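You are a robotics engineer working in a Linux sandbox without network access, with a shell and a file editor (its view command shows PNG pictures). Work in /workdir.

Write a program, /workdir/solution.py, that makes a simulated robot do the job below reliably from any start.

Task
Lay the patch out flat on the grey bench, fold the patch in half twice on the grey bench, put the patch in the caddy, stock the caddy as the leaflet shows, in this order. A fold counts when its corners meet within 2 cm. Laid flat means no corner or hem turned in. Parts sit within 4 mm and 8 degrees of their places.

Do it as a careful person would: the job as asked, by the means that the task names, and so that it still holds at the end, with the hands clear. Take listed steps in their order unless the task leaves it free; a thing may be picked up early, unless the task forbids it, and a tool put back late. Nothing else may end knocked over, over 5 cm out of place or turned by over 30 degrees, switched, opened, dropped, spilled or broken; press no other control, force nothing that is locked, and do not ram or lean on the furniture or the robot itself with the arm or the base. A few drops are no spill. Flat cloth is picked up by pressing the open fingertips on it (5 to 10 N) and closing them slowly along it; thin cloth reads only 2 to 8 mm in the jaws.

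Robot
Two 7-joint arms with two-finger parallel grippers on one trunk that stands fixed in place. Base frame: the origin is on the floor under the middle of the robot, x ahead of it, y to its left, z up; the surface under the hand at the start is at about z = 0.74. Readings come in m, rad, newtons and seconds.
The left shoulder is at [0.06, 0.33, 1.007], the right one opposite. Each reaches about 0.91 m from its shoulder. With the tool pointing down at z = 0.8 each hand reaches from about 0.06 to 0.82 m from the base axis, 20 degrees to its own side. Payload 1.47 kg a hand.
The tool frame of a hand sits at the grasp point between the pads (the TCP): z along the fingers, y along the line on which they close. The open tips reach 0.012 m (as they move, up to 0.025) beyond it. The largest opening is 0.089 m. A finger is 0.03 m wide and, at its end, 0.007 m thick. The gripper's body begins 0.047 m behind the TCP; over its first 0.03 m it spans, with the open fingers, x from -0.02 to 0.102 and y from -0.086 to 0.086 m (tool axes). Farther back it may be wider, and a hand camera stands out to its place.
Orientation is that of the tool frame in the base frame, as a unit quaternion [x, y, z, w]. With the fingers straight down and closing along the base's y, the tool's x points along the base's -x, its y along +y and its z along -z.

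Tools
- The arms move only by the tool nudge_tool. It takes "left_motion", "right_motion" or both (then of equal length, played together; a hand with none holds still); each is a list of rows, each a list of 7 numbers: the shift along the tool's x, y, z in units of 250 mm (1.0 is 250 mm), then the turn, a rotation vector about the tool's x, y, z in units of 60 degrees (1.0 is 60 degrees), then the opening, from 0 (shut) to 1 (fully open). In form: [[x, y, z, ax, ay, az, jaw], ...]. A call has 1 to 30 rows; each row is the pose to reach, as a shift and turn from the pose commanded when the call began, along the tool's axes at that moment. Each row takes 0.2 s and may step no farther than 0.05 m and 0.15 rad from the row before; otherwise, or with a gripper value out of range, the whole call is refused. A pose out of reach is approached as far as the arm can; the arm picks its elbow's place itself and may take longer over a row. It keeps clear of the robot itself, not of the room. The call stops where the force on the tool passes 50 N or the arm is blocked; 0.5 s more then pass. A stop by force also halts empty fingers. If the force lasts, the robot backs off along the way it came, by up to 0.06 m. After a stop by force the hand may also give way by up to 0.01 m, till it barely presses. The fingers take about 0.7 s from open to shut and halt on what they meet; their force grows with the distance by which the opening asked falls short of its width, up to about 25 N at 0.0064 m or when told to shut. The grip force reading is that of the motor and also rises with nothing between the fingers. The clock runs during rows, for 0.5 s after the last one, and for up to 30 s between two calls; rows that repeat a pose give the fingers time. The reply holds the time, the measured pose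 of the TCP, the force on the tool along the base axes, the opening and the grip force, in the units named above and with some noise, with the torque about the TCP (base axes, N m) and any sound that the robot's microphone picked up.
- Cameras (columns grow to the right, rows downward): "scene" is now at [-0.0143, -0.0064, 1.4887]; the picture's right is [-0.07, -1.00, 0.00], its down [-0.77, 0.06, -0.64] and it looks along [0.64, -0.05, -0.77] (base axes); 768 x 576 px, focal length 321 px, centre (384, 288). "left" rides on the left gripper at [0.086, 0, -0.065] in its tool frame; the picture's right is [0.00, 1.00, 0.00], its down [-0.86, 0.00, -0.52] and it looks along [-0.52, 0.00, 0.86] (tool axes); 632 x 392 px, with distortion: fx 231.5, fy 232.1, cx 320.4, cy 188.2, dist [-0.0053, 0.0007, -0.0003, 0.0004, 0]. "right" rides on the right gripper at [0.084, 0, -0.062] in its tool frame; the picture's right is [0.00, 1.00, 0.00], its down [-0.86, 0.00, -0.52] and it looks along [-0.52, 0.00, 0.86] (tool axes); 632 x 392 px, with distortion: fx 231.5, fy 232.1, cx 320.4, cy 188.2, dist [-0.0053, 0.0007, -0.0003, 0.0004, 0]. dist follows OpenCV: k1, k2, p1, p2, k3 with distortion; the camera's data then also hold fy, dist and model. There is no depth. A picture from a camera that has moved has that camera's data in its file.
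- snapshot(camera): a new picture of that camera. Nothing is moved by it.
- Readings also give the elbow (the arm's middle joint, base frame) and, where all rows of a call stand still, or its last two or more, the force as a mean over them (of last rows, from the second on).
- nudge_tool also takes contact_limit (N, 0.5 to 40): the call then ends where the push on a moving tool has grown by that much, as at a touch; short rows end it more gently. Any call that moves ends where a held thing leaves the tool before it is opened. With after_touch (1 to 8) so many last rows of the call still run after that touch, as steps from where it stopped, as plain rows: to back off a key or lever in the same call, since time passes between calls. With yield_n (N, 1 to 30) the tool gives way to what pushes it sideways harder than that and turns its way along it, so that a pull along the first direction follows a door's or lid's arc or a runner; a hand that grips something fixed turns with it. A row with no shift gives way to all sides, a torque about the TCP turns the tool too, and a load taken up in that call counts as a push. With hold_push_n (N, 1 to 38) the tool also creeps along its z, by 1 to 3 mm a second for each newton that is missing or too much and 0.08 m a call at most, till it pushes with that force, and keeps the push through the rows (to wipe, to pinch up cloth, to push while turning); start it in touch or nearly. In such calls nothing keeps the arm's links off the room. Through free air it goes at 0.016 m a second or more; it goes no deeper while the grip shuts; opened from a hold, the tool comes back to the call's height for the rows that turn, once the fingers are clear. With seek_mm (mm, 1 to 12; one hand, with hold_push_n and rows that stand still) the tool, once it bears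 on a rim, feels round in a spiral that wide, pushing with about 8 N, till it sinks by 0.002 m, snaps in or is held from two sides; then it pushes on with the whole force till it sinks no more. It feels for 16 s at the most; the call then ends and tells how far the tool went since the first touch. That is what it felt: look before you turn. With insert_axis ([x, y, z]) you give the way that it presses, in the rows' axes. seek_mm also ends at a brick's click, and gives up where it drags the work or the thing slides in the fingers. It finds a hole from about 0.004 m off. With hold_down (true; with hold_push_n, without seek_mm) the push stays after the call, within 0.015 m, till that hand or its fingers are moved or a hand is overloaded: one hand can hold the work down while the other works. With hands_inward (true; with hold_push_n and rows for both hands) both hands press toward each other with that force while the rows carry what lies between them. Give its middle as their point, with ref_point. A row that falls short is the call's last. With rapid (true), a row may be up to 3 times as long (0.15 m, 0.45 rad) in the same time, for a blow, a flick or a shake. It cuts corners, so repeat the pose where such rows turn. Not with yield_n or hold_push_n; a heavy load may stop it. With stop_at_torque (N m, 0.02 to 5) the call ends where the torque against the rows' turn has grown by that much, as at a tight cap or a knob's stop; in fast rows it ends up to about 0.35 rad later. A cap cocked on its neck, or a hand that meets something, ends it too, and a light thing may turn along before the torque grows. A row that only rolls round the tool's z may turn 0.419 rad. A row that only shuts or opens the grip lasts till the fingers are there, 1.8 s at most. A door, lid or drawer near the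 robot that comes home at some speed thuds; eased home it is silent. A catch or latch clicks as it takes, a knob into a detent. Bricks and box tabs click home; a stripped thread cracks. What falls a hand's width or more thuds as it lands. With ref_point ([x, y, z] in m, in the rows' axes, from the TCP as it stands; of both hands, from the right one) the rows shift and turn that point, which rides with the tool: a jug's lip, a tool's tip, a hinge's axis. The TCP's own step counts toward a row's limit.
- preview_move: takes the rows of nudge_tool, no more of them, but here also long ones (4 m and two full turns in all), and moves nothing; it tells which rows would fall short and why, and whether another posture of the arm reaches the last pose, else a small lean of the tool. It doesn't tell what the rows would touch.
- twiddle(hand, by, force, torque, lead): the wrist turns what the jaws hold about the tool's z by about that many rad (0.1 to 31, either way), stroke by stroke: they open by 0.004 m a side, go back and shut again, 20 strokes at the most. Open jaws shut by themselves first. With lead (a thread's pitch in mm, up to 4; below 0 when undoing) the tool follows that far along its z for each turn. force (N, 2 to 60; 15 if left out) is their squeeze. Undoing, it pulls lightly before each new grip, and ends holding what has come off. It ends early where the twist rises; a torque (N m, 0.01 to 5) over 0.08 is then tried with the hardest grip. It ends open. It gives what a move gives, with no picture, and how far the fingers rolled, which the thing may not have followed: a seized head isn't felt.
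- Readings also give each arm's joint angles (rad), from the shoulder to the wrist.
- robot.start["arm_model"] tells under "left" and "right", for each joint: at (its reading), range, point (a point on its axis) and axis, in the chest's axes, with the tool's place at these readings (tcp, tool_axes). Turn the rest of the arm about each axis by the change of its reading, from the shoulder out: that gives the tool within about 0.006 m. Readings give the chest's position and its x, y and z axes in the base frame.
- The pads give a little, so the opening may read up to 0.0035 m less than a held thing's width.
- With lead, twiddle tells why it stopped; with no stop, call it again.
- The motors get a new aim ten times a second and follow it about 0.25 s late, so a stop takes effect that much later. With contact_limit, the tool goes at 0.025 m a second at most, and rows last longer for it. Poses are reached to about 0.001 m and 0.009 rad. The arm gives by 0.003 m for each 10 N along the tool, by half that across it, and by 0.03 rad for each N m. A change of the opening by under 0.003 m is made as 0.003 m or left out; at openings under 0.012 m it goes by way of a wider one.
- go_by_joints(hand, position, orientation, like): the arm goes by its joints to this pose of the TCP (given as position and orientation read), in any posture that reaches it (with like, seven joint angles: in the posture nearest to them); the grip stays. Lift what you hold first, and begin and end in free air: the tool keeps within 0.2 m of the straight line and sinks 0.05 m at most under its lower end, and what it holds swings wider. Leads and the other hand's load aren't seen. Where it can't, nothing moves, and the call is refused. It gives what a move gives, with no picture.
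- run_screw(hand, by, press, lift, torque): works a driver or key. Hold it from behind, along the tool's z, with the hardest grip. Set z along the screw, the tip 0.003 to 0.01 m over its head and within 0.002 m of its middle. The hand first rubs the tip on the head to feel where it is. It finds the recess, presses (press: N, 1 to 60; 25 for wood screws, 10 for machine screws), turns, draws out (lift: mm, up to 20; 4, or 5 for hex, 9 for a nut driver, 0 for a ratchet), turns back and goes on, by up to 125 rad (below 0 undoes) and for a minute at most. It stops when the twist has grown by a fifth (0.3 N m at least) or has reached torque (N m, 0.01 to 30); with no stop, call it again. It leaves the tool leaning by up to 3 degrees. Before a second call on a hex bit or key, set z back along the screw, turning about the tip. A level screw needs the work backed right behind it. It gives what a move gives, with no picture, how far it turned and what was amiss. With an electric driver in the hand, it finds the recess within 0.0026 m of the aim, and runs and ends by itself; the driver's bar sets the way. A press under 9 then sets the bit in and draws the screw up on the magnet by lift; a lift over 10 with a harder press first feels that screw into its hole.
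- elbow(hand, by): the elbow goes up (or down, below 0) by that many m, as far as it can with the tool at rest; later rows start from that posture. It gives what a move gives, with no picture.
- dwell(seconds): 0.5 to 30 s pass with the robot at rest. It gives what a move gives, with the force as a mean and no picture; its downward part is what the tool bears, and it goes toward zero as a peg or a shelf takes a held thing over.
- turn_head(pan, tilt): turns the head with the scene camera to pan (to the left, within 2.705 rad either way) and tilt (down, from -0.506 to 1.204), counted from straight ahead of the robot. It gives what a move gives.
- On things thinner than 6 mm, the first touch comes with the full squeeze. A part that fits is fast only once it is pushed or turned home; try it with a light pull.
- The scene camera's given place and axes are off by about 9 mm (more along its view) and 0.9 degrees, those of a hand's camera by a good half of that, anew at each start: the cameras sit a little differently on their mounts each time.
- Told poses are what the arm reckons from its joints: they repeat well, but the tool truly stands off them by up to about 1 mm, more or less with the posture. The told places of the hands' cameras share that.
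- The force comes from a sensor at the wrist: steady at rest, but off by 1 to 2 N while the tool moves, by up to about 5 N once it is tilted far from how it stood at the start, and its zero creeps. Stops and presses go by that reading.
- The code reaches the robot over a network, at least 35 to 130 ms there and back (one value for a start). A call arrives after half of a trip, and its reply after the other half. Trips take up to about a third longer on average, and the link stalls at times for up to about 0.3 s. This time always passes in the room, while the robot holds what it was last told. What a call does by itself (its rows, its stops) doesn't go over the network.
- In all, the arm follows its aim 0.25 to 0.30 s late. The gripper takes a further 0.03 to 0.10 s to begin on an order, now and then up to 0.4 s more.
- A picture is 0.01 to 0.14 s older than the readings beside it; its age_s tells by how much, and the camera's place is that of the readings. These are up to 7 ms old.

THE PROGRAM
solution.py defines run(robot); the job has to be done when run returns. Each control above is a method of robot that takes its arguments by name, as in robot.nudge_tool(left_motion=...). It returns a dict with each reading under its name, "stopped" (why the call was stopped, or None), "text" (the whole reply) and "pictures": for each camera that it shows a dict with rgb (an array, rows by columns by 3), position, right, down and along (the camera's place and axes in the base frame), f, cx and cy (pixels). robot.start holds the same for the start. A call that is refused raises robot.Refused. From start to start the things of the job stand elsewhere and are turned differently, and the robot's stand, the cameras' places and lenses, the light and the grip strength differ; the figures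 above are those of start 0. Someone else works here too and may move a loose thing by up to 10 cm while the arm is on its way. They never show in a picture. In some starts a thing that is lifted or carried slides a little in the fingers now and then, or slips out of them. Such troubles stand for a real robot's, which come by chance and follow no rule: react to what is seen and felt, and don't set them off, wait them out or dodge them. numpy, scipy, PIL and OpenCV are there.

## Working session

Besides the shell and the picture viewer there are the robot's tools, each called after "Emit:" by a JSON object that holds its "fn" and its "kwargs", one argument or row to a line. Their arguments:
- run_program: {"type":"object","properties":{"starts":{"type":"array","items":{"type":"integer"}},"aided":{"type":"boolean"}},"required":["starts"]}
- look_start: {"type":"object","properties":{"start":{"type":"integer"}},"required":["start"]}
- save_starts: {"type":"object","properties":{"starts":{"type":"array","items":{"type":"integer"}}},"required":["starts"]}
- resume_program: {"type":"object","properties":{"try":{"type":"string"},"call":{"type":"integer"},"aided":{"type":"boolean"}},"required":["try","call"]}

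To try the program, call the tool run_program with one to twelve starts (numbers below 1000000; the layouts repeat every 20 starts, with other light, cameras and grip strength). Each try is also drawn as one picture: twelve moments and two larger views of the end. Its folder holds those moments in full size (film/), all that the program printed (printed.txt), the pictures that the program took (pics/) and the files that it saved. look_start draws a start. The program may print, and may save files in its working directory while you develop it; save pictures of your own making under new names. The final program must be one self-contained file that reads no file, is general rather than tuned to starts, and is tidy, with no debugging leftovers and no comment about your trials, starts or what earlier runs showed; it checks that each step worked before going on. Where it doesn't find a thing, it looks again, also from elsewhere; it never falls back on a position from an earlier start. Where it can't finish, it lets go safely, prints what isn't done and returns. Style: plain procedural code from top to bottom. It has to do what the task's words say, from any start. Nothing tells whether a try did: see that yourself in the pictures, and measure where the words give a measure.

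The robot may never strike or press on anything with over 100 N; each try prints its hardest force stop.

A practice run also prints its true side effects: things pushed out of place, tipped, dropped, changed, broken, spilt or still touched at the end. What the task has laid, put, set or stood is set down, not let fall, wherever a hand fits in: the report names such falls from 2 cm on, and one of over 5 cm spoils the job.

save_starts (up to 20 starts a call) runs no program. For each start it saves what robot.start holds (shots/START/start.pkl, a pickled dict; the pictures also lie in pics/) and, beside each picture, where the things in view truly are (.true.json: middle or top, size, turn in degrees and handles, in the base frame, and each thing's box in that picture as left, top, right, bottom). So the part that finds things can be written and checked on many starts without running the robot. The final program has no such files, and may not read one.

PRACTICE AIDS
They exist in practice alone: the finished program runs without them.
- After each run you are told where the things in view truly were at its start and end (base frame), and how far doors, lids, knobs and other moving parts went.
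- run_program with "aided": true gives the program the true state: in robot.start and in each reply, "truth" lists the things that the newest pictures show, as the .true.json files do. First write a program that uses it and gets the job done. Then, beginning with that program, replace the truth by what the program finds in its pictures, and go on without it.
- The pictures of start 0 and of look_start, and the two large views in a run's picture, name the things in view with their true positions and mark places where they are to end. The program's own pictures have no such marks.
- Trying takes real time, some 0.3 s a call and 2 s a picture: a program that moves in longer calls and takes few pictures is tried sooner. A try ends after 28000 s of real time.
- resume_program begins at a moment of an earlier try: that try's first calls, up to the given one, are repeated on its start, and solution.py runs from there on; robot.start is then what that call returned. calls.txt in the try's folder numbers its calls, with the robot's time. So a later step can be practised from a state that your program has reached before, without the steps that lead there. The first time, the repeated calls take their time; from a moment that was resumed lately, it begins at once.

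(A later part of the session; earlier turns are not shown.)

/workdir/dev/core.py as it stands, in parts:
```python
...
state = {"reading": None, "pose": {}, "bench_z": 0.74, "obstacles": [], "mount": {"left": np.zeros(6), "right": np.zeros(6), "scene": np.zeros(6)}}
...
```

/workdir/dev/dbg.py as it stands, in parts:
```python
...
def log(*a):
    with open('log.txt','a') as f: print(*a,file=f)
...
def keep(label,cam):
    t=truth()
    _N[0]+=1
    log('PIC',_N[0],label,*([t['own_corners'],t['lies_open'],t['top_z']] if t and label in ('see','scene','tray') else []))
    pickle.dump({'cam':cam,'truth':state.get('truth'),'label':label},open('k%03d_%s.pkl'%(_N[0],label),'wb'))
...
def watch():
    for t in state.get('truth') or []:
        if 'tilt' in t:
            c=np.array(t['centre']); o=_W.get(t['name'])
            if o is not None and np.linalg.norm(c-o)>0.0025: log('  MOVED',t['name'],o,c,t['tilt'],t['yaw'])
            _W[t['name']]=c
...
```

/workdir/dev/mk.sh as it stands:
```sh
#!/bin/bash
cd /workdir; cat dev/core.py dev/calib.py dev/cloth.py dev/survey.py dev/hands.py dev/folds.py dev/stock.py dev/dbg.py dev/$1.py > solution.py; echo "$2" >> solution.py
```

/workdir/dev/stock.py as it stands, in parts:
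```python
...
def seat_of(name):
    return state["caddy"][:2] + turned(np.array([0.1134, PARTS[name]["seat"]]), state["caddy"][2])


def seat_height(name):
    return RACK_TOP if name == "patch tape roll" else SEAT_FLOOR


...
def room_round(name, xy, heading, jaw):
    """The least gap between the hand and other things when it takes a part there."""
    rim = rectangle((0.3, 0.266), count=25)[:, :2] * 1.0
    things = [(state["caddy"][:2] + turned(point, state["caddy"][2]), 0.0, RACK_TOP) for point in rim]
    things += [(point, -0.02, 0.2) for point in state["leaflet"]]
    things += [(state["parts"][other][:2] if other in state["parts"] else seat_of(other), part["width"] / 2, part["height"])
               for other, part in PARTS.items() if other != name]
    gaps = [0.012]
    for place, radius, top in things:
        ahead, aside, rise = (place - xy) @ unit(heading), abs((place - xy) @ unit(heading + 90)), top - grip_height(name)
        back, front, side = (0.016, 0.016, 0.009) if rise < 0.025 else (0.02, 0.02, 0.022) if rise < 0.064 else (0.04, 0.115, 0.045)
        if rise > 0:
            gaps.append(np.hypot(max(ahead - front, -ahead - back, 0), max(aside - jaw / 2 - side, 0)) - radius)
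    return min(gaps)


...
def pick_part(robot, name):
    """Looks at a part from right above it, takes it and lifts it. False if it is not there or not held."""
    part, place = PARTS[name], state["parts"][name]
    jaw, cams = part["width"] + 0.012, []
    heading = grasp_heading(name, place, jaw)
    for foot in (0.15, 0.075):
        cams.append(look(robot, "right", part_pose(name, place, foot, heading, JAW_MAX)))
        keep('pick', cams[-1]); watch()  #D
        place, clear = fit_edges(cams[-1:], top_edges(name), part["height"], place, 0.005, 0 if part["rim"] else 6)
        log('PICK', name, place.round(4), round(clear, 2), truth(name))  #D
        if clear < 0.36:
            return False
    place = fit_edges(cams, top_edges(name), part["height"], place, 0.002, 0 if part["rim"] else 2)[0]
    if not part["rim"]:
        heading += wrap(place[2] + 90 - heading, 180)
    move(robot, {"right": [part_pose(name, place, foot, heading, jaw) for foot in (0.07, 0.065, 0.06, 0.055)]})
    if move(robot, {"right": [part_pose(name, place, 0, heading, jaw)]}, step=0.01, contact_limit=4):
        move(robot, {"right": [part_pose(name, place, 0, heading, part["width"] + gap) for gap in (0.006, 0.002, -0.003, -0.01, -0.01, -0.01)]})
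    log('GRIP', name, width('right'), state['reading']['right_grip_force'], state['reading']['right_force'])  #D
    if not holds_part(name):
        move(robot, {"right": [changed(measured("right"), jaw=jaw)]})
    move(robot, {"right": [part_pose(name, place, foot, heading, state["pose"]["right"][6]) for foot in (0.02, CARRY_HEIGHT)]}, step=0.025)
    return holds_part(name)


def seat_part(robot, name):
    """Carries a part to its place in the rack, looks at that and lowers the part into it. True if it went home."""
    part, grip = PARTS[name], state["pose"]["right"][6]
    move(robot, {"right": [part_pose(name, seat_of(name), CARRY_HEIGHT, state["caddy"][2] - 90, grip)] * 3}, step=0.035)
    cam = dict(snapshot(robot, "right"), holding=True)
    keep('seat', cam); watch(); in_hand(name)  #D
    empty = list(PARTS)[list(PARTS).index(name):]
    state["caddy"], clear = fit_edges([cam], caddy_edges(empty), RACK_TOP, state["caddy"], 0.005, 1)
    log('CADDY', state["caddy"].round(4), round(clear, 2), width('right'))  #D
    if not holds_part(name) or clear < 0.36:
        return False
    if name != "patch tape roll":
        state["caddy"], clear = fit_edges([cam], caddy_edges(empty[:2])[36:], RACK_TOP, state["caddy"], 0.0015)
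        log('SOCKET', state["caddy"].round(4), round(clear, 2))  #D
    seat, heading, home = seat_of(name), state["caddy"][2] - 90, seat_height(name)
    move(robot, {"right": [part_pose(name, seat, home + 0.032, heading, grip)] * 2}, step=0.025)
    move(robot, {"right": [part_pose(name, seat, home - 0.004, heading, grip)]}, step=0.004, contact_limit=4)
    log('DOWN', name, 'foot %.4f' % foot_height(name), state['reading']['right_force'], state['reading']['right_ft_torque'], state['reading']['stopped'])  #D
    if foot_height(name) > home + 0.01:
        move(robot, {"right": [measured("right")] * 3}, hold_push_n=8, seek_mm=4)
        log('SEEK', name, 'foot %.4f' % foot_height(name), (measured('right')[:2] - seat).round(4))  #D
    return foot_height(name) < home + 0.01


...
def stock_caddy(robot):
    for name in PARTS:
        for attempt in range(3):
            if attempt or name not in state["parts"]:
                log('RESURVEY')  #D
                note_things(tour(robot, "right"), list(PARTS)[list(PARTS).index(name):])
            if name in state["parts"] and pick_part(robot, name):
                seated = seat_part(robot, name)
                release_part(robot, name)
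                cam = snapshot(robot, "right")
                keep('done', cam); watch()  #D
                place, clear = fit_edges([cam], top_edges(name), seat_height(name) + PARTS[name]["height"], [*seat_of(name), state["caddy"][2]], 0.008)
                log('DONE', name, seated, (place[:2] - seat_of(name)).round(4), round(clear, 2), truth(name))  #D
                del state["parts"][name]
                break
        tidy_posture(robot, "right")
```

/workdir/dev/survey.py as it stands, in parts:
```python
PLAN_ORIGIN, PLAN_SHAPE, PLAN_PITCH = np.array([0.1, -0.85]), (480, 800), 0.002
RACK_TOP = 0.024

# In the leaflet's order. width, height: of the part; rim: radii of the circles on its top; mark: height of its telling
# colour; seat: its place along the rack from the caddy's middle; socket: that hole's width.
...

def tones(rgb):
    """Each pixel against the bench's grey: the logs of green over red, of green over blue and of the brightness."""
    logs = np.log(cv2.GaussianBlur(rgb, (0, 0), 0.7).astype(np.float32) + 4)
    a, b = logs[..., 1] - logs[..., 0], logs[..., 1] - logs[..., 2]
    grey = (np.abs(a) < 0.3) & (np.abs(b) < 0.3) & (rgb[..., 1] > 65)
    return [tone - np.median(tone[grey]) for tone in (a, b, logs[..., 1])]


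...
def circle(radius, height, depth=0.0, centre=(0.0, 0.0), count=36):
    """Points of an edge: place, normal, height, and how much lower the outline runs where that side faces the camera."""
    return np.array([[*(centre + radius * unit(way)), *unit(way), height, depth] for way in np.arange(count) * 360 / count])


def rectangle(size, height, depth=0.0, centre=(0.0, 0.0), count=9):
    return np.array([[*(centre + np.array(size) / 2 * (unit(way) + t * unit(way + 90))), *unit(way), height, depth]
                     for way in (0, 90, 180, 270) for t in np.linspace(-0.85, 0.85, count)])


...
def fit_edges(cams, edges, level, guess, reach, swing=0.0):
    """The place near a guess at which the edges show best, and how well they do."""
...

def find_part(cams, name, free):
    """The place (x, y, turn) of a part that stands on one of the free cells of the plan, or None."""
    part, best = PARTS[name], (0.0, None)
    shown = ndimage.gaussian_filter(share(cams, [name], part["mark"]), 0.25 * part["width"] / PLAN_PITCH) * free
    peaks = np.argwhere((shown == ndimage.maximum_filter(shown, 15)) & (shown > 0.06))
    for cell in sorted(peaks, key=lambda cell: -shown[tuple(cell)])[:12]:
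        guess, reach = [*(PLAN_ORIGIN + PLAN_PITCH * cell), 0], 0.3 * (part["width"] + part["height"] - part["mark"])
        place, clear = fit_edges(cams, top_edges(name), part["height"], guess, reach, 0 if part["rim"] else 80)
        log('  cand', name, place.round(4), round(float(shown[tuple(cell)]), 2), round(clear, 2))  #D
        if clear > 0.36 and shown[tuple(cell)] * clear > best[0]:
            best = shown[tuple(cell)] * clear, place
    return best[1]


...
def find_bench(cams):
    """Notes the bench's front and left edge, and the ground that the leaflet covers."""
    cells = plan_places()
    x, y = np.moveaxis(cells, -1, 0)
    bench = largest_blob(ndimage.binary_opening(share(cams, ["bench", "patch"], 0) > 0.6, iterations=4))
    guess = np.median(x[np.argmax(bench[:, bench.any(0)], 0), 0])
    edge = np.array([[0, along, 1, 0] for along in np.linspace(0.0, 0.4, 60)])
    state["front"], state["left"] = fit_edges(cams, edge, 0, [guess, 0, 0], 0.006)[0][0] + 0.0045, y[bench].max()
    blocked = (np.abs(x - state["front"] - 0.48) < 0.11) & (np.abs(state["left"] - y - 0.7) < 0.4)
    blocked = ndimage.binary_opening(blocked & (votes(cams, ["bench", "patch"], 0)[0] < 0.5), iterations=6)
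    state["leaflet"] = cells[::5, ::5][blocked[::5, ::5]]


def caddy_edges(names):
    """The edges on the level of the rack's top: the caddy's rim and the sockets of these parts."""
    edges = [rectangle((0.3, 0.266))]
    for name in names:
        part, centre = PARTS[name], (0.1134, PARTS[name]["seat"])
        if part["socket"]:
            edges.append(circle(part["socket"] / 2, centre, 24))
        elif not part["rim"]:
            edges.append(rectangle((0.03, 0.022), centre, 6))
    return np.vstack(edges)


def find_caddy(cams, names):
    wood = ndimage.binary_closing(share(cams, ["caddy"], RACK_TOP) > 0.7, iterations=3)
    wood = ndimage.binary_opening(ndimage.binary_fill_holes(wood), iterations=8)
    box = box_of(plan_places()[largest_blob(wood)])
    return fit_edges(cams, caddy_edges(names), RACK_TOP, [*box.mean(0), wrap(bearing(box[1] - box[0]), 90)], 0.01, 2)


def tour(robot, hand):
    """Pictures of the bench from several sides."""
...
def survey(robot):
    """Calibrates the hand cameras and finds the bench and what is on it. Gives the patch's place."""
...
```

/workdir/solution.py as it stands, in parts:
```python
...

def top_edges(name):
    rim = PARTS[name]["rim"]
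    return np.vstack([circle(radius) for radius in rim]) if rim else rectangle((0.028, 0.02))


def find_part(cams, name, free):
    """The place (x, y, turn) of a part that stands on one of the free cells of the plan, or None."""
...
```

```bash
cd /workdir; python3 - <<'E'
s=open('dev/survey.py').read()
a=s.index('# In the leaflet'); b=s.index('def tones')
s=s[:a]+'''# In the leaflet's order. rim, cap: radius and depth of the round top; mark: the height of the telling colour;
# seat: the place along the rack, from the caddy's middle; socket: the width of a round hole there.
PARTS = {
    "eyelet tin": dict(width=0.033, height=0.041, rim=0.0168, cap=0.002, mark=0.012, seat=0.1088, socket=0.0355),
    "needle case": dict(width=0.022, height=0.062, rim=0.0105, cap=0.02, mark=0.061, seat=0.0717, socket=0.0215),
    "twine spool": dict(width=0.027, height=0.056, rim=0.0136, cap=0.003, mark=0.02, seat=0.0375, socket=0.0295),
    "beeswax block": dict(width=0.028, height=0.042, rim=None, cap=0.0, mark=0.041, seat=0.0033, socket=None),
    "pole splint": dict(width=0.016, height=0.066, rim=0.0055, cap=0.0, mark=0.066, seat=-0.0262, socket=0.0177),
    "seam sealer bottle": dict(width=0.024, height=0.07, rim=0.0071, cap=0.013, mark=0.069, seat=-0.0574, socket=0.0257),
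    "patch tape roll": dict(width=0.044, height=0.03, rim=0.0125, cap=0.0, mark=0.029, seat=-0.103, socket=None),
}


'''+s[b:]
s=s.replace('def find_part(cams','''def top_edges(name):
    part = PARTS[name]
    return circle(part["rim"], part["height"], part["cap"]) if part["rim"] else rectangle((0.0275, 0.0195), part["height"])


def find_part(cams''')
s=s.replace('fit_edges(cams, top_edges(name), part["height"], guess','fit_edges(cams, top_edges(name), 0, guess')
s=s.replace('[[0, along, 1, 0] for','[[0, along, 1, 0, 0, 0] for')
a=s.index('def caddy_edges'); b=s.index('def find_caddy')
s=s[:a]+'''def seat_edges(name):
    part, centre = PARTS[name], (RACK_LINE, PARTS[name]["seat"])
    if name == "patch tape roll":
        return circle(0.011, 0.044, 0.02, centre, 24)
    return circle(part["socket"] / 2, RACK_TOP, 0, centre, 24) if part["rim"] else rectangle((0.03, 0.022), RACK_TOP, 0, centre, 6)


def caddy_edges(empty):
    """The caddy's outline and the seats of the parts that are not in it yet."""
    return np.vstack([rectangle(CADDY_SIZE, RACK_TOP, RACK_TOP, count=15)] + [seat_edges(name) for name in empty])


'''+s[b:]
s=s.replace('RACK_TOP = 0.024','CADDY_SIZE, RACK_TOP, RACK_LINE = (0.2996, 0.2654), 0.024, 0.1134')
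s=s.replace('caddy_edges(names), RACK_TOP, [','caddy_edges(names), 0, [')
open('dev/survey.py','w').write(s)
s=open('dev/stock.py').read()
s=s.replace('np.array([0.1134,','np.array([RACK_LINE,')
s=s.replace('rectangle((0.3, 0.266), count=25)[:, :2] * 1.0','rectangle(CADDY_SIZE, 0, count=25)[:, :2]')
s=s.replace('top_edges(name), part["height"], place','top_edges(name), 0, place')
s=s.replace('caddy_edges(empty), RACK_TOP, state["caddy"], 0.005, 1)','caddy_edges(empty), 0, state["caddy"], 0.007, 1.5)')
s=s.replace('''fit_edges([cam], caddy_edges(empty[:2])[36:], RACK_TOP, state["caddy"], 0.0015)''','''fit_edges([cam], seat_edges(name), 0, state["caddy"], 0.0015)''')
s=s.replace('seat_height(name) + PARTS[name]["height"], [','seat_height(name), [')
s=s.replace('''                del state["parts"][name]
''','''                if not seated:  #D
                    for c in tour(robot, 'right'): keep('lost', c); watch()  #D
                del state["parts"][name]
''')
open('dev/stock.py','w').write(s)
E
cat > dev/p.sh <<'E'
#!/bin/bash
r=$1; shift
for d in $( [ $# -gt 0 ] && for s in "$@"; do echo /workdir/runs/${r}_start$s; done || ls -d /workdir/runs/${r}_*); do echo "== $(basename $d)"; grep -A12 -h Traceback $d/printed.txt; python3 - $d/log.txt <<'P'
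import sys,re
out=[]
for l in open(sys.argv[1]):
    l=l.strip()
    if l.startswith('INHAND'):
        m=re.search(r'INHAND (\w+ \w+).*\[ *(\S+) +(\S+) *\] foot (\S+) tilt (\S+)',l); u,v,f,t=map(float,m.groups()[1:])
        if max(abs(u),abs(v))>2.5 or abs(f)>2.2 or t>2: print('  ',l)
    elif 'left the tool' in l: print('   SLIP',l[:60],l[l.index(' r ['):][:50] if ' r [' in l else '')
    elif l.startswith(('SEEK','RESURVEY','LOST','STAND','NOTE')) or 'out of reach' in l: print('  ',l[:150])
    elif l.startswith('DONE') and 'False' in l: print('  ',re.sub(r"\{'name.*'centre': (\[[^]]*\]).*'yaw': ([-0-9.]*), 'tilt': ([0-9.]*).*",r'\1 \2 \3',l))
P
done
E
chmod +x dev/p.sh; dev/mk.sh exp26 ""; dev/p.sh 048
```

```text
== 048_start101
   SEEK beeswax block foot 0.0062 [ 0.0005 -0.0002]
   SEEK patch tape roll foot 0.0246 [-0.0054  0.0014]
== 048_start104
   INHAND twine spool [-0.6  0.4] foot -3.8 tilt 2 yaw -89.0
   SLIP 194.9 (  300) stopped in row 12 (right hand): the held thing  r [0.5571, -0.3998, 0.8851] [-81.0, 0.0, 0.0] F[0
   INHAND seam sealer bottle [-45.1  55.8] foot -89.0 tilt 0 yaw -160.0
   DONE seam sealer bottle False [-0.0044  0.0084] 0.4 [0.512, -0.344, 0.781] -160.0 0
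== 048_start113
   INHAND seam sealer bottle [-0.3  6.4] foot -2.1 tilt 0 yaw 21.0
   SEEK seam sealer bottle foot 0.0076 [-0.0014 -0.004 ]
   SEEK patch tape roll foot 0.0241 [-0.0054  0.0017]
== 048_start119
   INHAND needle case [-0.3  3.5] foot -0.1 tilt 0 yaw 128.0
   SEEK needle case foot 0.0039 [ 0.001  -0.0011]
   INHAND pole splint [0.8 2.7] foot 0.1 tilt 1 yaw -130.0
   INHAND seam sealer bottle [0.7 3.2] foot 0.5 tilt 0 yaw -52.0
   INHAND patch tape roll [0.6 2.6] foot -0.2 tilt 0 yaw -108.0
```

Emit:
{"fn": "run_program", "kwargs": {
  "starts": [100,102,103,105,106,107,108,110,111,112,114,124],
  "aided": true
}}

```text
start 100: the program ran to its end; ended at 307 s after 166 calls; force stops 0; side effects: none; picture: runs/049_start100/film.png
truly, at the start (base frame, m): patch middle [0.494, 0.177, 0.756], its own corners [[0.485, 0.185, 0.741], [0.413, 0.145, 0.766], [0.468, 0.237, 0.756], [0.613, 0.271, 0.742]], 25% lying open; grey bench top [0.675, -0.05, 0.74], turned -90.0 degrees; caddy top [0.493, -0.38, 0.746], turned -90.0 degrees; eyelet tin middle [0.5, -0.199, 0.76], turned 160.0 degrees; needle case middle [0.546, 0.004, 0.771], turned 176.0 degrees; twine spool middle [0.394, -0.042, 0.768], turned -51.0 degrees; beeswax block middle [0.393, 0.045, 0.761], turned 118.0 degrees; pole splint middle [0.388, -0.172, 0.773], turned -68.0 degrees; seam sealer bottle middle [0.526, -0.126, 0.775], turned -56.0 degrees; patch tape roll middle [0.643, -0.086, 0.755], turned -87.0 degrees
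truly, at the end (base frame, m): patch middle [0.494, 0.177, 0.756], its own corners [[0.485, 0.185, 0.741], [0.413, 0.145, 0.766], [0.468, 0.237, 0.756], [0.613, 0.271, 0.742]], 25% lying open; grey bench top [0.675, -0.05, 0.74], turned -90.0 degrees; caddy top [0.492, -0.381, 0.746], turned -90.0 degrees; eyelet tin middle [0.638, -0.272, 0.766], turned 153.0 degrees; needle case middle [0.638, -0.309, 0.777], turned 172.0 degrees; twine spool middle [0.638, -0.342, 0.774], turned -52.0 degrees; beeswax block middle [0.638, -0.377, 0.767], turned 90.0 degrees; pole splint middle [0.638, -0.405, 0.779], turned -63.0 degrees; seam sealer bottle middle [0.638, -0.435, 0.781], turned -61.0 degrees; patch tape roll middle [0.645, -0.474, 0.789], turned -90.0 degrees; caddy middle [0.524, -0.381, 0.762], turned -90.0 degrees

start 102: the program ran to its end; ended at 285 s after 154 calls; force stops 0; side effects: none; picture: runs/049_start102/film.png
truly, at the start (base frame, m): patch middle [0.409, 0.189, 0.759], its own corners [[0.412, 0.188, 0.741], [0.367, 0.093, 0.781], [0.359, 0.221, 0.793], [0.435, 0.341, 0.741]], 24% lying open; grey bench top [0.625, -0.15, 0.74], turned -90.0 degrees; caddy top [0.443, -0.48, 0.746], turned -90.0 degrees; eyelet tin middle [0.328, -0.207, 0.76], turned -159.0 degrees; needle case middle [0.495, -0.084, 0.771], turned -53.0 degrees; twine spool middle [0.558, -0.225, 0.768], turned -32.0 degrees; beeswax block middle [0.48, -0.22, 0.761], turned 9.0 degrees; pole splint middle [0.462, -0.304, 0.773], turned -68.0 degrees; seam sealer bottle middle [0.567, -0.276, 0.775], turned -97.0 degrees; patch tape roll middle [0.65, -0.251, 0.755], turned -7.0 degrees; caddy middle [0.475, -0.48, 0.762], turned -90.0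 degrees
truly, at the end (base frame, m): patch middle [0.409, 0.189, 0.759], its own corners [[0.412, 0.188, 0.741], [0.367, 0.093, 0.781], [0.359, 0.221, 0.793], [0.435, 0.341, 0.741]], 24% lying open; grey bench top [0.625, -0.15, 0.74], turned -90.0 degrees; caddy top [0.443, -0.48, 0.746], turned -90.0 degrees; eyelet tin middle [0.589, -0.371, 0.766], turned 147.0 degrees; needle case middle [0.588, -0.408, 0.777], turned -45.0 degrees; twine spool middle [0.588, -0.442, 0.774], turned -35.0 degrees; beeswax block middle [0.484, -0.235, 0.761], turned 3.0 degrees; pole splint middle [0.588, -0.506, 0.779], turned -73.0 degrees; seam sealer bottle middle [0.588, -0.536, 0.781], turned -92.0 degrees; patch tape roll middle [0.64, -0.305, 0.755], turned -14.0 degrees; caddy middle [0.475, -0.48, 0.762], turned -90.0 degrees

start 103: the program ran to its end; ended at 265 s after 145 calls; force stops 0; side effects: none; picture: runs/049_start103/film.png
truly, at the start (base frame, m): patch middle [0.492, 0.155, 0.759], its own corners [[0.48, 0.151, 0.741], [0.395, 0.117, 0.764], [0.461, 0.209, 0.764], [0.607, 0.175, 0.751]], 24% lying open; grey bench top [0.675, -0.15, 0.74], turned -90.0 degrees; caddy top [0.493, -0.48, 0.746], turned -90.0 degrees; eyelet tin middle [0.601, -0.311, 0.76], turned 18.0 degrees; needle case middle [0.576, -0.253, 0.771], turned -139.0 degrees; twine spool middle [0.338, -0.366, 0.768], turned -49.0 degrees; beeswax block middle [0.352, -0.269, 0.761], turned 2.0 degrees; pole splint middle [0.417, -0.242, 0.773], turned -124.0 degrees; seam sealer bottle middle [0.605, -0.166, 0.775], turned -92.0 degrees; patch tape roll middle [0.505, -0.233, 0.755], turned -34.0 degrees; caddy middle [0.525, -0.48, 0.762], turned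 -90.0 degrees
truly, at the end (base frame, m): patch middle [0.492, 0.155, 0.759], its own corners [[0.48, 0.151, 0.741], [0.395, 0.117, 0.764], [0.461, 0.209, 0.764], [0.607, 0.175, 0.751]], 24% lying open; grey bench top [0.675, -0.15, 0.74], turned -90.0 degrees; caddy top [0.493, -0.48, 0.746], turned -90.0 degrees; eyelet tin middle [0.639, -0.371, 0.766], turned 16.0 degrees; needle case middle [0.639, -0.407, 0.777], turned -137.0 degrees; twine spool middle [0.639, -0.443, 0.774], turned -71.0 degrees; beeswax block middle [0.639, -0.476, 0.767], turned -90.0 degrees; pole splint middle [0.638, -0.504, 0.779], turned -127.0 degrees; seam sealer bottle middle [0.638, -0.535, 0.781], turned -88.0 degrees; patch tape roll middle [0.644, -0.573, 0.789], turned -36.0 degrees; caddy middle [0.525, -0.48, 0.762], turned -90.0 degrees

start 105: the program ran to its end; ended at 227 s after 134 calls; force stops 0; side effects: none; picture: runs/049_start105/film.png
truly, at the start (base frame, m): patch middle [0.474, 0.249, 0.758], its own corners [[0.485, 0.244, 0.741], [0.433, 0.161, 0.766], [0.427, 0.28, 0.783], [0.509, 0.396, 0.741]], 24% lying open; grey bench top [0.575, -0.05, 0.74], turned -90.0 degrees; caddy top [0.393, -0.38, 0.746], turned -90.0 degrees; eyelet tin middle [0.485, -0.13, 0.76], turned -136.0 degrees; needle case middle [0.415, -0.004, 0.771], turned -67.0 degrees; twine spool middle [0.328, -0.158, 0.768], turned -150.0 degrees; beeswax block middle [0.412, -0.133, 0.761], turned 103.0 degrees; pole splint middle [0.433, -0.189, 0.773], turned -63.0 degrees; seam sealer bottle middle [0.323, -0.024, 0.775], turned 53.0 degrees; patch tape roll middle [0.485, -0.016, 0.755], turned 147.0 degrees; caddy middle [0.425, -0.38, 0.762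], turned -90.0 degrees; leaflet middle [0.747, -0.183, 0.873], turned -95.0 degrees
truly, at the end (base frame, m): patch middle [0.474, 0.249, 0.758], its own corners [[0.485, 0.244, 0.741], [0.433, 0.161, 0.766], [0.427, 0.28, 0.783], [0.509, 0.396, 0.741]], 24% lying open; grey bench top [0.575, -0.05, 0.74], turned -90.0 degrees; caddy top [0.393, -0.379, 0.746], turned -90.0 degrees; eyelet tin middle [0.538, -0.27, 0.766], turned -130.0 degrees; needle case middle [0.539, -0.306, 0.777], turned -69.0 degrees; twine spool middle [0.539, -0.34, 0.774], turned 147.0 degrees; beeswax block middle [0.538, -0.374, 0.767], turned 90.0 degrees; pole splint middle [0.538, -0.403, 0.779], turned -62.0 degrees; seam sealer bottle middle [0.539, -0.434, 0.781], turned 53.0 degrees; patch tape roll middle [0.54, -0.48, 0.779], turned 150.0 degrees; caddy middle [0.425, -0.379, 0.762], turned -90.0 degrees; leaflet middle [0.747, -0.183, 0.873], turned -95.0 degrees

start 106: the program ran to its end; ended at 250 s after 134 calls; force stops 0; side effects: none; picture: runs/049_start106/film.png
truly, at the start (base frame, m): patch middle [0.402, 0.377, 0.758], its own corners [[0.411, 0.372, 0.741], [0.358, 0.282, 0.761], [0.349, 0.399, 0.791], [0.475, 0.485, 0.741]], 24% lying open; grey bench top [0.575, 0.05, 0.74], turned -90.0 degrees; caddy top [0.393, -0.28, 0.746], turned -90.0 degrees; eyelet tin middle [0.24, -0.136, 0.76], turned 0.0 degrees; needle case middle [0.37, -0.034, 0.771], turned 168.0 degrees; twine spool middle [0.42, -0.054, 0.768], turned -62.0 degrees; beeswax block middle [0.535, -0.014, 0.761], turned -37.0 degrees; pole splint middle [0.313, -0.109, 0.773], turned -93.0 degrees; seam sealer bottle middle [0.26, -0.08, 0.775], turned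 42.0 degrees; patch tape roll middle [0.352, 0.079, 0.755], turned 28.0 degrees; caddy middle [0.425, -0.28, 0.762], turned -90.0 degrees; leaflet middle [0.796, -0.137, 0.873], turned -84.0 degrees
truly, at the end (base frame, m): patch middle [0.402, 0.377, 0.758], its own corners [[0.411, 0.372, 0.741], [0.358, 0.282, 0.761], [0.349, 0.399, 0.791], [0.475, 0.485, 0.741]], 24% lying open; grey bench top [0.575, 0.05, 0.74], turned -90.0 degrees; caddy top [0.394, -0.276, 0.746], turned -90.0 degrees; eyelet tin middle [0.541, -0.169, 0.766], turned -118.0 degrees; needle case middle [0.54, -0.205, 0.777], turned 124.0 degrees; twine spool middle [0.541, -0.239, 0.774], turned -59.0 degrees; beeswax block middle [0.54, -0.274, 0.767], turned -90.0 degrees; pole splint middle [0.54, -0.301, 0.779], turned -164.0 degrees; seam sealer bottle middle [0.54, -0.334, 0.781], turned -39.0 degrees; patch tape roll middle [0.54, -0.378, 0.779], turned 28.0 degrees; caddy middle [0.426, -0.276, 0.762], turned -90.0 degrees; leaflet middle [0.796, -0.137, 0.873], turned -84.0 degrees

start 107: the program ran to its end; ended at 252 s after 134 calls; force stops 0; side effects: none; picture: runs/049_start107/film.png
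truly, at the start (base frame, m): patch middle [0.401, 0.213, 0.762], its own corners [[0.393, 0.223, 0.741], [0.321, 0.15, 0.772], [0.363, 0.206, 0.804], [0.527, 0.302, 0.742]], 23% lying open; grey bench top [0.575, -0.05, 0.74], turned -90.0 degrees; caddy top [0.393, -0.38, 0.746], turned -90.0 degrees; eyelet tin middle [0.521, -0.182, 0.76], turned 57.0 degrees; needle case middle [0.413, -0.069, 0.771], turned -149.0 degrees; twine spool middle [0.338, -0.131, 0.768], turned 158.0 degrees; beeswax block middle [0.289, 0.02, 0.761], turned 22.0 degrees; pole splint middle [0.343, -0.209, 0.773], turned -75.0 degrees; seam sealer bottle middle [0.46, -0.141, 0.775], turned 117.0 degrees; patch tape roll middle [0.49, -0.049, 0.755], turned -45.0 degrees; caddy middle [0.425, -0.38, 0.762], turned -90.0 degrees; leaflet middle [0.778, -0.34, 0.873], turned -86.0 degrees
truly, at the end (base frame, m): patch middle [0.401, 0.213, 0.762], its own corners [[0.393, 0.223, 0.741], [0.321, 0.15, 0.772], [0.363, 0.206, 0.804], [0.527, 0.302, 0.742]], 23% lying open; grey bench top [0.575, -0.05, 0.74], turned -90.0 degrees; caddy top [0.393, -0.376, 0.746], turned -91.0 degrees; eyelet tin middle [0.541, -0.269, 0.766], turned 59.0 degrees; needle case middle [0.54, -0.306, 0.777], turned -145.0 degrees; twine spool middle [0.54, -0.34, 0.774], turned 92.0 degrees; beeswax block middle [0.539, -0.373, 0.767], turned -91.0 degrees; pole splint middle [0.539, -0.404, 0.779], turned -128.0 degrees; seam sealer bottle middle [0.539, -0.433, 0.781], turned 121.0 degrees; patch tape roll middle [0.538, -0.479, 0.779], turned -50.0 degrees; caddy middle [0.425, -0.377, 0.762], turned -91.0 degrees; leaflet middle [0.778, -0.34, 0.873], turned -86.0 degrees

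start 108: the program ran to its end; ended at 232 s after 134 calls; force stops 0; side effects: none; picture: runs/049_start108/film.png
truly, at the start (base frame, m): patch middle [0.41, 0.213, 0.758], its own corners [[0.388, 0.216, 0.741], [0.347, 0.084, 0.741], [0.38, 0.277, 0.783], [0.48, 0.344, 0.741]], 30% lying open; grey bench top [0.575, -0.05, 0.74], turned -90.0 degrees; caddy top [0.393, -0.38, 0.746], turned -90.0 degrees; eyelet tin middle [0.56, -0.081, 0.76], turned -17.0 degrees; needle case middle [0.266, -0.204, 0.771], turned 158.0 degrees; twine spool middle [0.422, -0.143, 0.768], turned -52.0 degrees; beeswax block middle [0.478, -0.006, 0.761], turned -132.0 degrees; pole splint middle [0.337, -0.2, 0.773], turned -57.0 degrees; seam sealer bottle middle [0.378, -0.069, 0.775], turned -5.0 degrees; patch tape roll middle [0.552, -0.162, 0.755], turned 150.0 degrees; leaflet middle [0.738, -0.305, 0.873], turned -85.0 degrees; caddy middle [0.425, -0.38, 0.762], turned -90.0 degrees
truly, at the end (base frame, m): patch middle [0.41, 0.213, 0.758], its own corners [[0.388, 0.216, 0.741], [0.347, 0.084, 0.741], [0.38, 0.277, 0.783], [0.48, 0.344, 0.741]], 30% lying open; grey bench top [0.575, -0.05, 0.74], turned -90.0 degrees; caddy top [0.393, -0.378, 0.746], turned -90.0 degrees; eyelet tin middle [0.539, -0.269, 0.766], turned -13.0 degrees; needle case middle [0.538, -0.306, 0.777], turned 96.0 degrees; twine spool middle [0.539, -0.34, 0.774], turned -49.0 degrees; beeswax block middle [0.539, -0.373, 0.767], turned 90.0 degrees; pole splint middle [0.539, -0.402, 0.779], turned -112.0 degrees; seam sealer bottle middle [0.539, -0.433, 0.781], turned -4.0 degrees; patch tape roll middle [0.54, -0.479, 0.779], turned 150.0 degrees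; caddy middle [0.425, -0.378, 0.762], turned -90.0 degrees; leaflet middle [0.738, -0.305, 0.873], turned -85.0 degrees

start 110: the program ran to its end; ended at 259 s after 145 calls; force stops 0; side effects: none; picture: runs/049_start110/film.png
truly, at the start (base frame, m): patch middle [0.415, 0.323, 0.758], its own corners [[0.404, 0.336, 0.741], [0.317, 0.285, 0.766], [0.402, 0.394, 0.76], [0.538, 0.355, 0.741]], 23% lying open; grey bench top [0.575, 0.0, 0.74], turned -90.0 degrees; caddy top [0.393, -0.33, 0.746], turned -90.0 degrees; eyelet tin middle [0.541, -0.13, 0.76], turned -81.0 degrees; needle case middle [0.345, -0.145, 0.771], turned 88.0 degrees; twine spool middle [0.302, -0.061, 0.768], turned -129.0 degrees; beeswax block middle [0.446, -0.097, 0.761], turned -58.0 degrees; pole splint middle [0.414, -0.142, 0.773], turned -107.0 degrees; seam sealer bottle middle [0.248, -0.213, 0.775], turned 86.0 degrees; patch tape roll middle [0.442, 0.073, 0.755], turned -167.0 degrees; caddy middle [0.425, -0.33, 0.762], turned -90.0 degrees
truly, at the end (base frame, m): patch middle [0.415, 0.323, 0.758], its own corners [[0.404, 0.336, 0.741], [0.317, 0.285, 0.766], [0.402, 0.394, 0.76], [0.538, 0.355, 0.741]], 23% lying open; grey bench top [0.575, 0.0, 0.74], turned -90.0 degrees; caddy top [0.393, -0.331, 0.746], turned -90.0 degrees; eyelet tin middle [0.539, -0.224, 0.766], turned -84.0 degrees; needle case middle [0.539, -0.259, 0.777], turned 24.0 degrees; twine spool middle [0.539, -0.295, 0.774], turned -126.0 degrees; beeswax block middle [0.538, -0.329, 0.767], turned -91.0 degrees; pole splint middle [0.539, -0.357, 0.779], turned -104.0 degrees; seam sealer bottle middle [0.538, -0.388, 0.781], turned 23.0 degrees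; patch tape roll middle [0.544, -0.425, 0.789], turned 176.0 degrees; caddy middle [0.425, -0.332, 0.762], turned -90.0 degrees

start 111: the program ran to its end; ended at 225 s after 134 calls; force stops 0; side effects: none; picture: runs/049_start111/film.png
truly, at the start (base frame, m): patch middle [0.444, 0.194, 0.76], its own corners [[0.441, 0.196, 0.741], [0.364, 0.146, 0.755], [0.396, 0.167, 0.787], [0.564, 0.295, 0.741]], 24% lying open; grey bench top [0.575, -0.15, 0.74], turned -90.0 degrees; caddy top [0.393, -0.48, 0.746], turned -90.0 degrees; eyelet tin middle [0.277, -0.131, 0.76], turned 49.0 degrees; needle case middle [0.423, -0.077, 0.771], turned 100.0 degrees; twine spool middle [0.448, -0.17, 0.768], turned 146.0 degrees; beeswax block middle [0.414, -0.227, 0.761], turned 179.0 degrees; pole splint middle [0.356, -0.301, 0.773], turned -98.0 degrees; seam sealer bottle middle [0.54, -0.203, 0.775], turned 168.0 degrees; patch tape roll middle [0.436, -0.296, 0.755], turned 93.0 degrees; caddy middle [0.425, -0.48, 0.762], turned -90.0 degrees; leaflet middle [0.728, -0.293, 0.873], turned -101.0 degrees
truly, at the end (base frame, m): patch middle [0.444, 0.194, 0.76], its own corners [[0.441, 0.196, 0.741], [0.364, 0.146, 0.755], [0.396, 0.167, 0.787], [0.564, 0.295, 0.741]], 24% lying open; grey bench top [0.575, -0.15, 0.74], turned -90.0 degrees; caddy top [0.392, -0.478, 0.746], turned -90.0 degrees; eyelet tin middle [0.537, -0.369, 0.766], turned -24.0 degrees; needle case middle [0.537, -0.405, 0.777], turned 96.0 degrees; twine spool middle [0.538, -0.438, 0.774], turned 144.0 degrees; beeswax block middle [0.537, -0.473, 0.767], turned 90.0 degrees; pole splint middle [0.538, -0.503, 0.779], turned -133.0 degrees;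 seam sealer bottle middle [0.538, -0.533, 0.781], turned 163.0 degrees; patch tape roll middle [0.539, -0.578, 0.779], turned 97.0 degrees; caddy middle [0.424, -0.478, 0.762], turned -90.0 degrees; leaflet middle [0.728, -0.293, 0.873], turned -101.0 degrees

start 112: the program ran to its end; ended at 226 s after 134 calls; force stops 0; side effects: none; picture: runs/049_start112/film.png
truly, at the start (base frame, m): patch middle [0.421, 0.232, 0.757], its own corners [[0.421, 0.234, 0.741], [0.383, 0.136, 0.762], [0.367, 0.252, 0.792], [0.448, 0.387, 0.741]], 25% lying open; grey bench top [0.575, -0.1, 0.74], turned -90.0 degrees; caddy top [0.393, -0.43, 0.746], turned -90.0 degrees; eyelet tin middle [0.331, -0.097, 0.76], turned 73.0 degrees; needle case middle [0.264, -0.209, 0.771], turned 102.0 degrees; twine spool middle [0.47, -0.208, 0.768], turned 116.0 degrees; beeswax block middle [0.404, -0.154, 0.761], turned 130.0 degrees; pole splint middle [0.421, -0.211, 0.773], turned -83.0 degrees; seam sealer bottle middle [0.473, -0.075, 0.775], turned 94.0 degrees; patch tape roll middle [0.539, -0.185, 0.755], turned -158.0 degrees; caddy middle [0.425, -0.43, 0.762], turned -90.0 degrees; leaflet middle [0.762, -0.351, 0.873], turned -85.0 degrees
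truly, at the end (base frame, m): patch middle [0.421, 0.232, 0.757], its own corners [[0.421, 0.234, 0.741], [0.383, 0.136, 0.762], [0.367, 0.252, 0.792], [0.448, 0.387, 0.741]], 25% lying open; grey bench top [0.575, -0.1, 0.74], turned -90.0 degrees; caddy top [0.392, -0.429, 0.746], turned -90.0 degrees; eyelet tin middle [0.538, -0.321, 0.766], turned 2.0 degrees; needle case middle [0.538, -0.358, 0.777], turned 41.0 degrees; twine spool middle [0.538, -0.391, 0.774], turned 49.0 degrees; beeswax block middle [0.538, -0.424, 0.767], turned 89.0 degrees; pole splint middle [0.537, -0.454, 0.779], turned -81.0 degrees; seam sealer bottle middle [0.538, -0.486, 0.781], turned 91.0 degrees; patch tape roll middle [0.539, -0.53, 0.779], turned -155.0 degrees; caddy middle [0.424, -0.429, 0.762], turned -90.0 degrees; leaflet middle [0.762, -0.351, 0.873], turned -85.0 degrees

start 114: the program ran to its end; ended at 293 s after 155 calls; force stops 0; side effects: none; picture: runs/049_start114/film.png
truly, at the start (base frame, m): patch middle [0.551, 0.197, 0.76], its own corners [[0.537, 0.212, 0.741], [0.488, 0.137, 0.754], [0.534, 0.246, 0.792], [0.615, 0.328, 0.742]], 23% lying open; grey bench top [0.675, -0.05, 0.74], turned -90.0 degrees; caddy top [0.493, -0.38, 0.746], turned -90.0 degrees; eyelet tin middle [0.665, -0.077, 0.76], turned -92.0 degrees; needle case middle [0.357, -0.083, 0.771], turned -55.0 degrees; twine spool middle [0.5, -0.194, 0.768], turned -145.0 degrees; beeswax block middle [0.483, -0.123, 0.761], turned -34.0 degrees; pole splint middle [0.406, -0.197, 0.773], turned -108.0 degrees; seam sealer bottle middle [0.405, -0.043, 0.775], turned 86.0 degrees; patch tape roll middle [0.594, -0.073, 0.755], turned -169.0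 degrees; caddy middle [0.525, -0.38, 0.762], turned -90.0 degrees; leaflet middle [0.848, -0.366, 0.873], turned -82.0 degrees
truly, at the end (base frame, m): patch middle [0.551, 0.197, 0.76], its own corners [[0.537, 0.212, 0.741], [0.488, 0.137, 0.754], [0.534, 0.246, 0.792], [0.615, 0.328, 0.742]], 23% lying open; grey bench top [0.675, -0.05, 0.74], turned -90.0 degrees; caddy top [0.493, -0.38, 0.746], turned -90.0 degrees; eyelet tin middle [0.639, -0.271, 0.766], turned -95.0 degrees; needle case middle [0.639, -0.307, 0.777], turned -45.0 degrees; twine spool middle [0.64, -0.341, 0.774], turned -142.0 degrees; beeswax block middle [0.638, -0.375, 0.767], turned -90.0 degrees; pole splint middle [0.64, -0.404, 0.779], turned -102.0 degrees; seam sealer bottle middle [0.509, -0.219, 0.775], turned 89.0 degrees; patch tape roll middle [0.649, -0.475, 0.789], turned -174.0 degrees; caddy middle [0.525, -0.38, 0.762], turned -90.0 degrees

start 124: the program ran to its end; ended at 298 s after 147 calls; force stops 0; side effects: none; picture: runs/049_start124/film.png
truly, at the start (base frame, m): patch middle [0.528, 0.185, 0.758], its own corners [[0.528, 0.189, 0.741], [0.459, 0.133, 0.754], [0.498, 0.233, 0.784], [0.603, 0.302, 0.741]], 23% lying open; grey bench top [0.625, -0.05, 0.74], turned -90.0 degrees; caddy top [0.443, -0.38, 0.746], turned -90.0 degrees; eyelet tin middle [0.691, -0.098, 0.76], turned 45.0 degrees; needle case middle [0.619, -0.052, 0.771], turned -26.0 degrees; twine spool middle [0.584, 0.004, 0.768], turned -85.0 degrees; beeswax block middle [0.433, -0.172, 0.761], turned 9.0 degrees; pole splint middle [0.511, -0.221, 0.773], turned -88.0 degrees; seam sealer bottle middle [0.305, -0.095, 0.775], turned -106.0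 degrees; patch tape roll middle [0.631, -0.184, 0.755], turned 83.0 degrees; caddy middle [0.475, -0.38, 0.762], turned -90.0 degrees
truly, at the end (base frame, m): patch middle [0.528, 0.185, 0.758], its own corners [[0.528, 0.189, 0.741], [0.459, 0.133, 0.754], [0.498, 0.233, 0.784], [0.603, 0.302, 0.741]], 23% lying open; grey bench top [0.625, -0.05, 0.74], turned -90.0 degrees; caddy top [0.448, -0.376, 0.746], turned -90.0 degrees; eyelet tin middle [0.596, -0.268, 0.766], turned 45.0 degrees; needle case middle [0.595, -0.304, 0.777], turned -22.0 degrees; twine spool middle [0.595, -0.34, 0.774], turned -86.0 degrees; beeswax block middle [0.595, -0.372, 0.767], turned -90.0 degrees; pole splint middle [0.595, -0.402, 0.779], turned -90.0 degrees; seam sealer bottle middle [0.594, -0.433, 0.781], turned 180.0 degrees; patch tape roll middle [0.599, -0.47, 0.789], turned 82.0 degrees; caddy middle [0.48, -0.376, 0.762], turned -90.0 degrees
```

```bash
cd /workdir; dev/p.sh 049; for s in 100 103 110; do grep -h 'CADDY\|DOWN patch' runs/049_start$s/log.txt | tail -3 | cut -c1-120; done
```

```text
== 049_start100
   SLIP 76.3 (  139) stopped in row 4 (right hand): the held thing l  r [0.4994, -0.1987, 0.8851] [-94.0, 0.0, 0.0] F[0
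   RESURVEY
   INHAND beeswax block [ 0.4 -0.6] foot -3.8 tilt 0 yaw 90.0
   SEEK patch tape roll foot 0.0441 [ 0.0001 -0.001 ]
   DONE patch tape roll False [-0.0007  0.0086] 0.25 [0.645, -0.474, 0.789] -90.0 38
== 049_start102
   SEEK needle case foot 0.0029 [0.001  0.0008]
   SLIP 168.4 (  325) stopped in row 3 (right hand): the held thing   r [0.5033, -0.2751, 0.8847] [-13.0, -0.0, 0.0] F[
   INHAND beeswax block [-19.3  40.1] foot -94.8 tilt 0 yaw 3.0
   DONE beeswax block False [-0.0105 -0.0105] 0.0 [0.484, -0.235, 0.761] 3.0 0
   SLIP 256.0 (  471) stopped in row 4 (right hand): the held thing   r [0.6276, -0.3692, 0.8657] [-91.0, -0.0, 0.0] F[
   INHAND patch tape roll [12.4 64.2] foot -94.2 tilt 0 yaw -14.0
   DONE patch tape roll False [-0.0105 -0.0105] 0.0 [0.64, -0.305, 0.755] -14.0 0
== 049_start103
   INHAND needle case [0.6 2.8] foot 0.1 tilt 0 yaw -138.0
   INHAND beeswax block [0.5 1.8] foot -3.0 tilt 0 yaw -90.0
   SEEK patch tape roll foot 0.0433 [ 0.0009 -0.0006]
   DONE patch tape roll False [-0.0088  0.006 ] 0.29 [0.644, -0.573, 0.789] -36.0 39
== 049_start105
   SEEK patch tape roll foot 0.0239 [-0.0002 -0.0051]
== 049_start106
   INHAND beeswax block [ 0.7 -0.4] foot -3.3 tilt 0 yaw -90.0
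   SEEK seam sealer bottle foot 0.0060 [ 0.0005 -0.0002]
   SEEK patch tape roll foot 0.0240 [-0.0058  0.0025]
== 049_start107
   SEEK pole splint foot 0.0061 [ 0.0009 -0.    ]
   SEEK patch tape roll foot 0.0240 [-0.     -0.0051]
== 049_start108
   SEEK patch tape roll foot 0.0240 [-0.001  -0.0063]
== 049_start110
   INHAND eyelet tin [ 0.5 -3.1] foot -0.1 tilt 0 yaw -84.0
   INHAND beeswax block [-0.4 -2.7] foot 0.7 tilt 0 yaw -90.0
   SEEK patch tape roll foot 0.0432 [ 0.0014 -0.0002]
   DONE patch tape roll False [0.0046 0.0105] 0.32 [0.544, -0.425, 0.789] 176.0 38
== 049_start111
   SEEK patch tape roll foot 0.0244 [-0.0042 -0.0023]
== 049_start112
   SEEK patch tape roll foot 0.0249 [-0.0014 -0.0052]
== 049_start114
   SLIP 196.1 (  355) stopped in row 9 (right hand): the held thing   r [0.5431, -0.2741, 0.8841] [-90.0, -0.0, 0.0] F[
   INHAND seam sealer bottle [-37.1  52.1] foot -94.0 tilt 7 yaw 89.0
   DONE seam sealer bottle False [-0.0105 -0.0105] 0.0 [0.509, -0.219, 0.775] 89.0 0
   SEEK patch tape roll foot 0.0443 [ 0.0005 -0.0013]
   DONE patch tape roll False [0.0092 0.0105] 0.38 [0.649, -0.475, 0.789] -174.0 39
== 049_start124
   SEEK twine spool foot 0.0060 [0.0011 0.0001]
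   SEEK pole splint foot 0.0012 [0.0046 0.0018]
   SEEK patch tape roll foot 0.0436 [ 0.0001 -0.0003]
   DONE patch tape roll False [-0.0059  0.0037] 0.27 [0.599, -0.47, 0.789] 82.0 37
CADDY [ 0.5237 -0.3797  0.0015] 0.61 0.0239
CADDY [ 0.5313 -0.3728 -0.003 ] 0.46 0.0439
DOWN patch tape roll foot 0.0442 [0.3, 0.4, 0.3] [-0.07, 0.03, 0.01] stopped in row 6 (right hand): the force on the too
CADDY [ 0.523  -0.481   0.1961] 0.58 0.0238
CADDY [ 0.5286 -0.4737 -0.1586] 0.49 0.0432
DOWN patch tape roll foot 0.0434 [-0.4, -0.1, 0.5] [-0.01, -0.05, 0.01] stopped in row 5 (right hand): the force on the 
CADDY [ 0.424  -0.3284 -0.0874] 0.6 0.0237
CADDY [ 0.4303 -0.3209 -0.2539] 0.49 0.0435
DOWN patch tape roll foot 0.0440 [-0.2, 0.2, 0.2] [-0.07, -0.02, 0.01] stopped in row 6 (right hand): the force on the t
```

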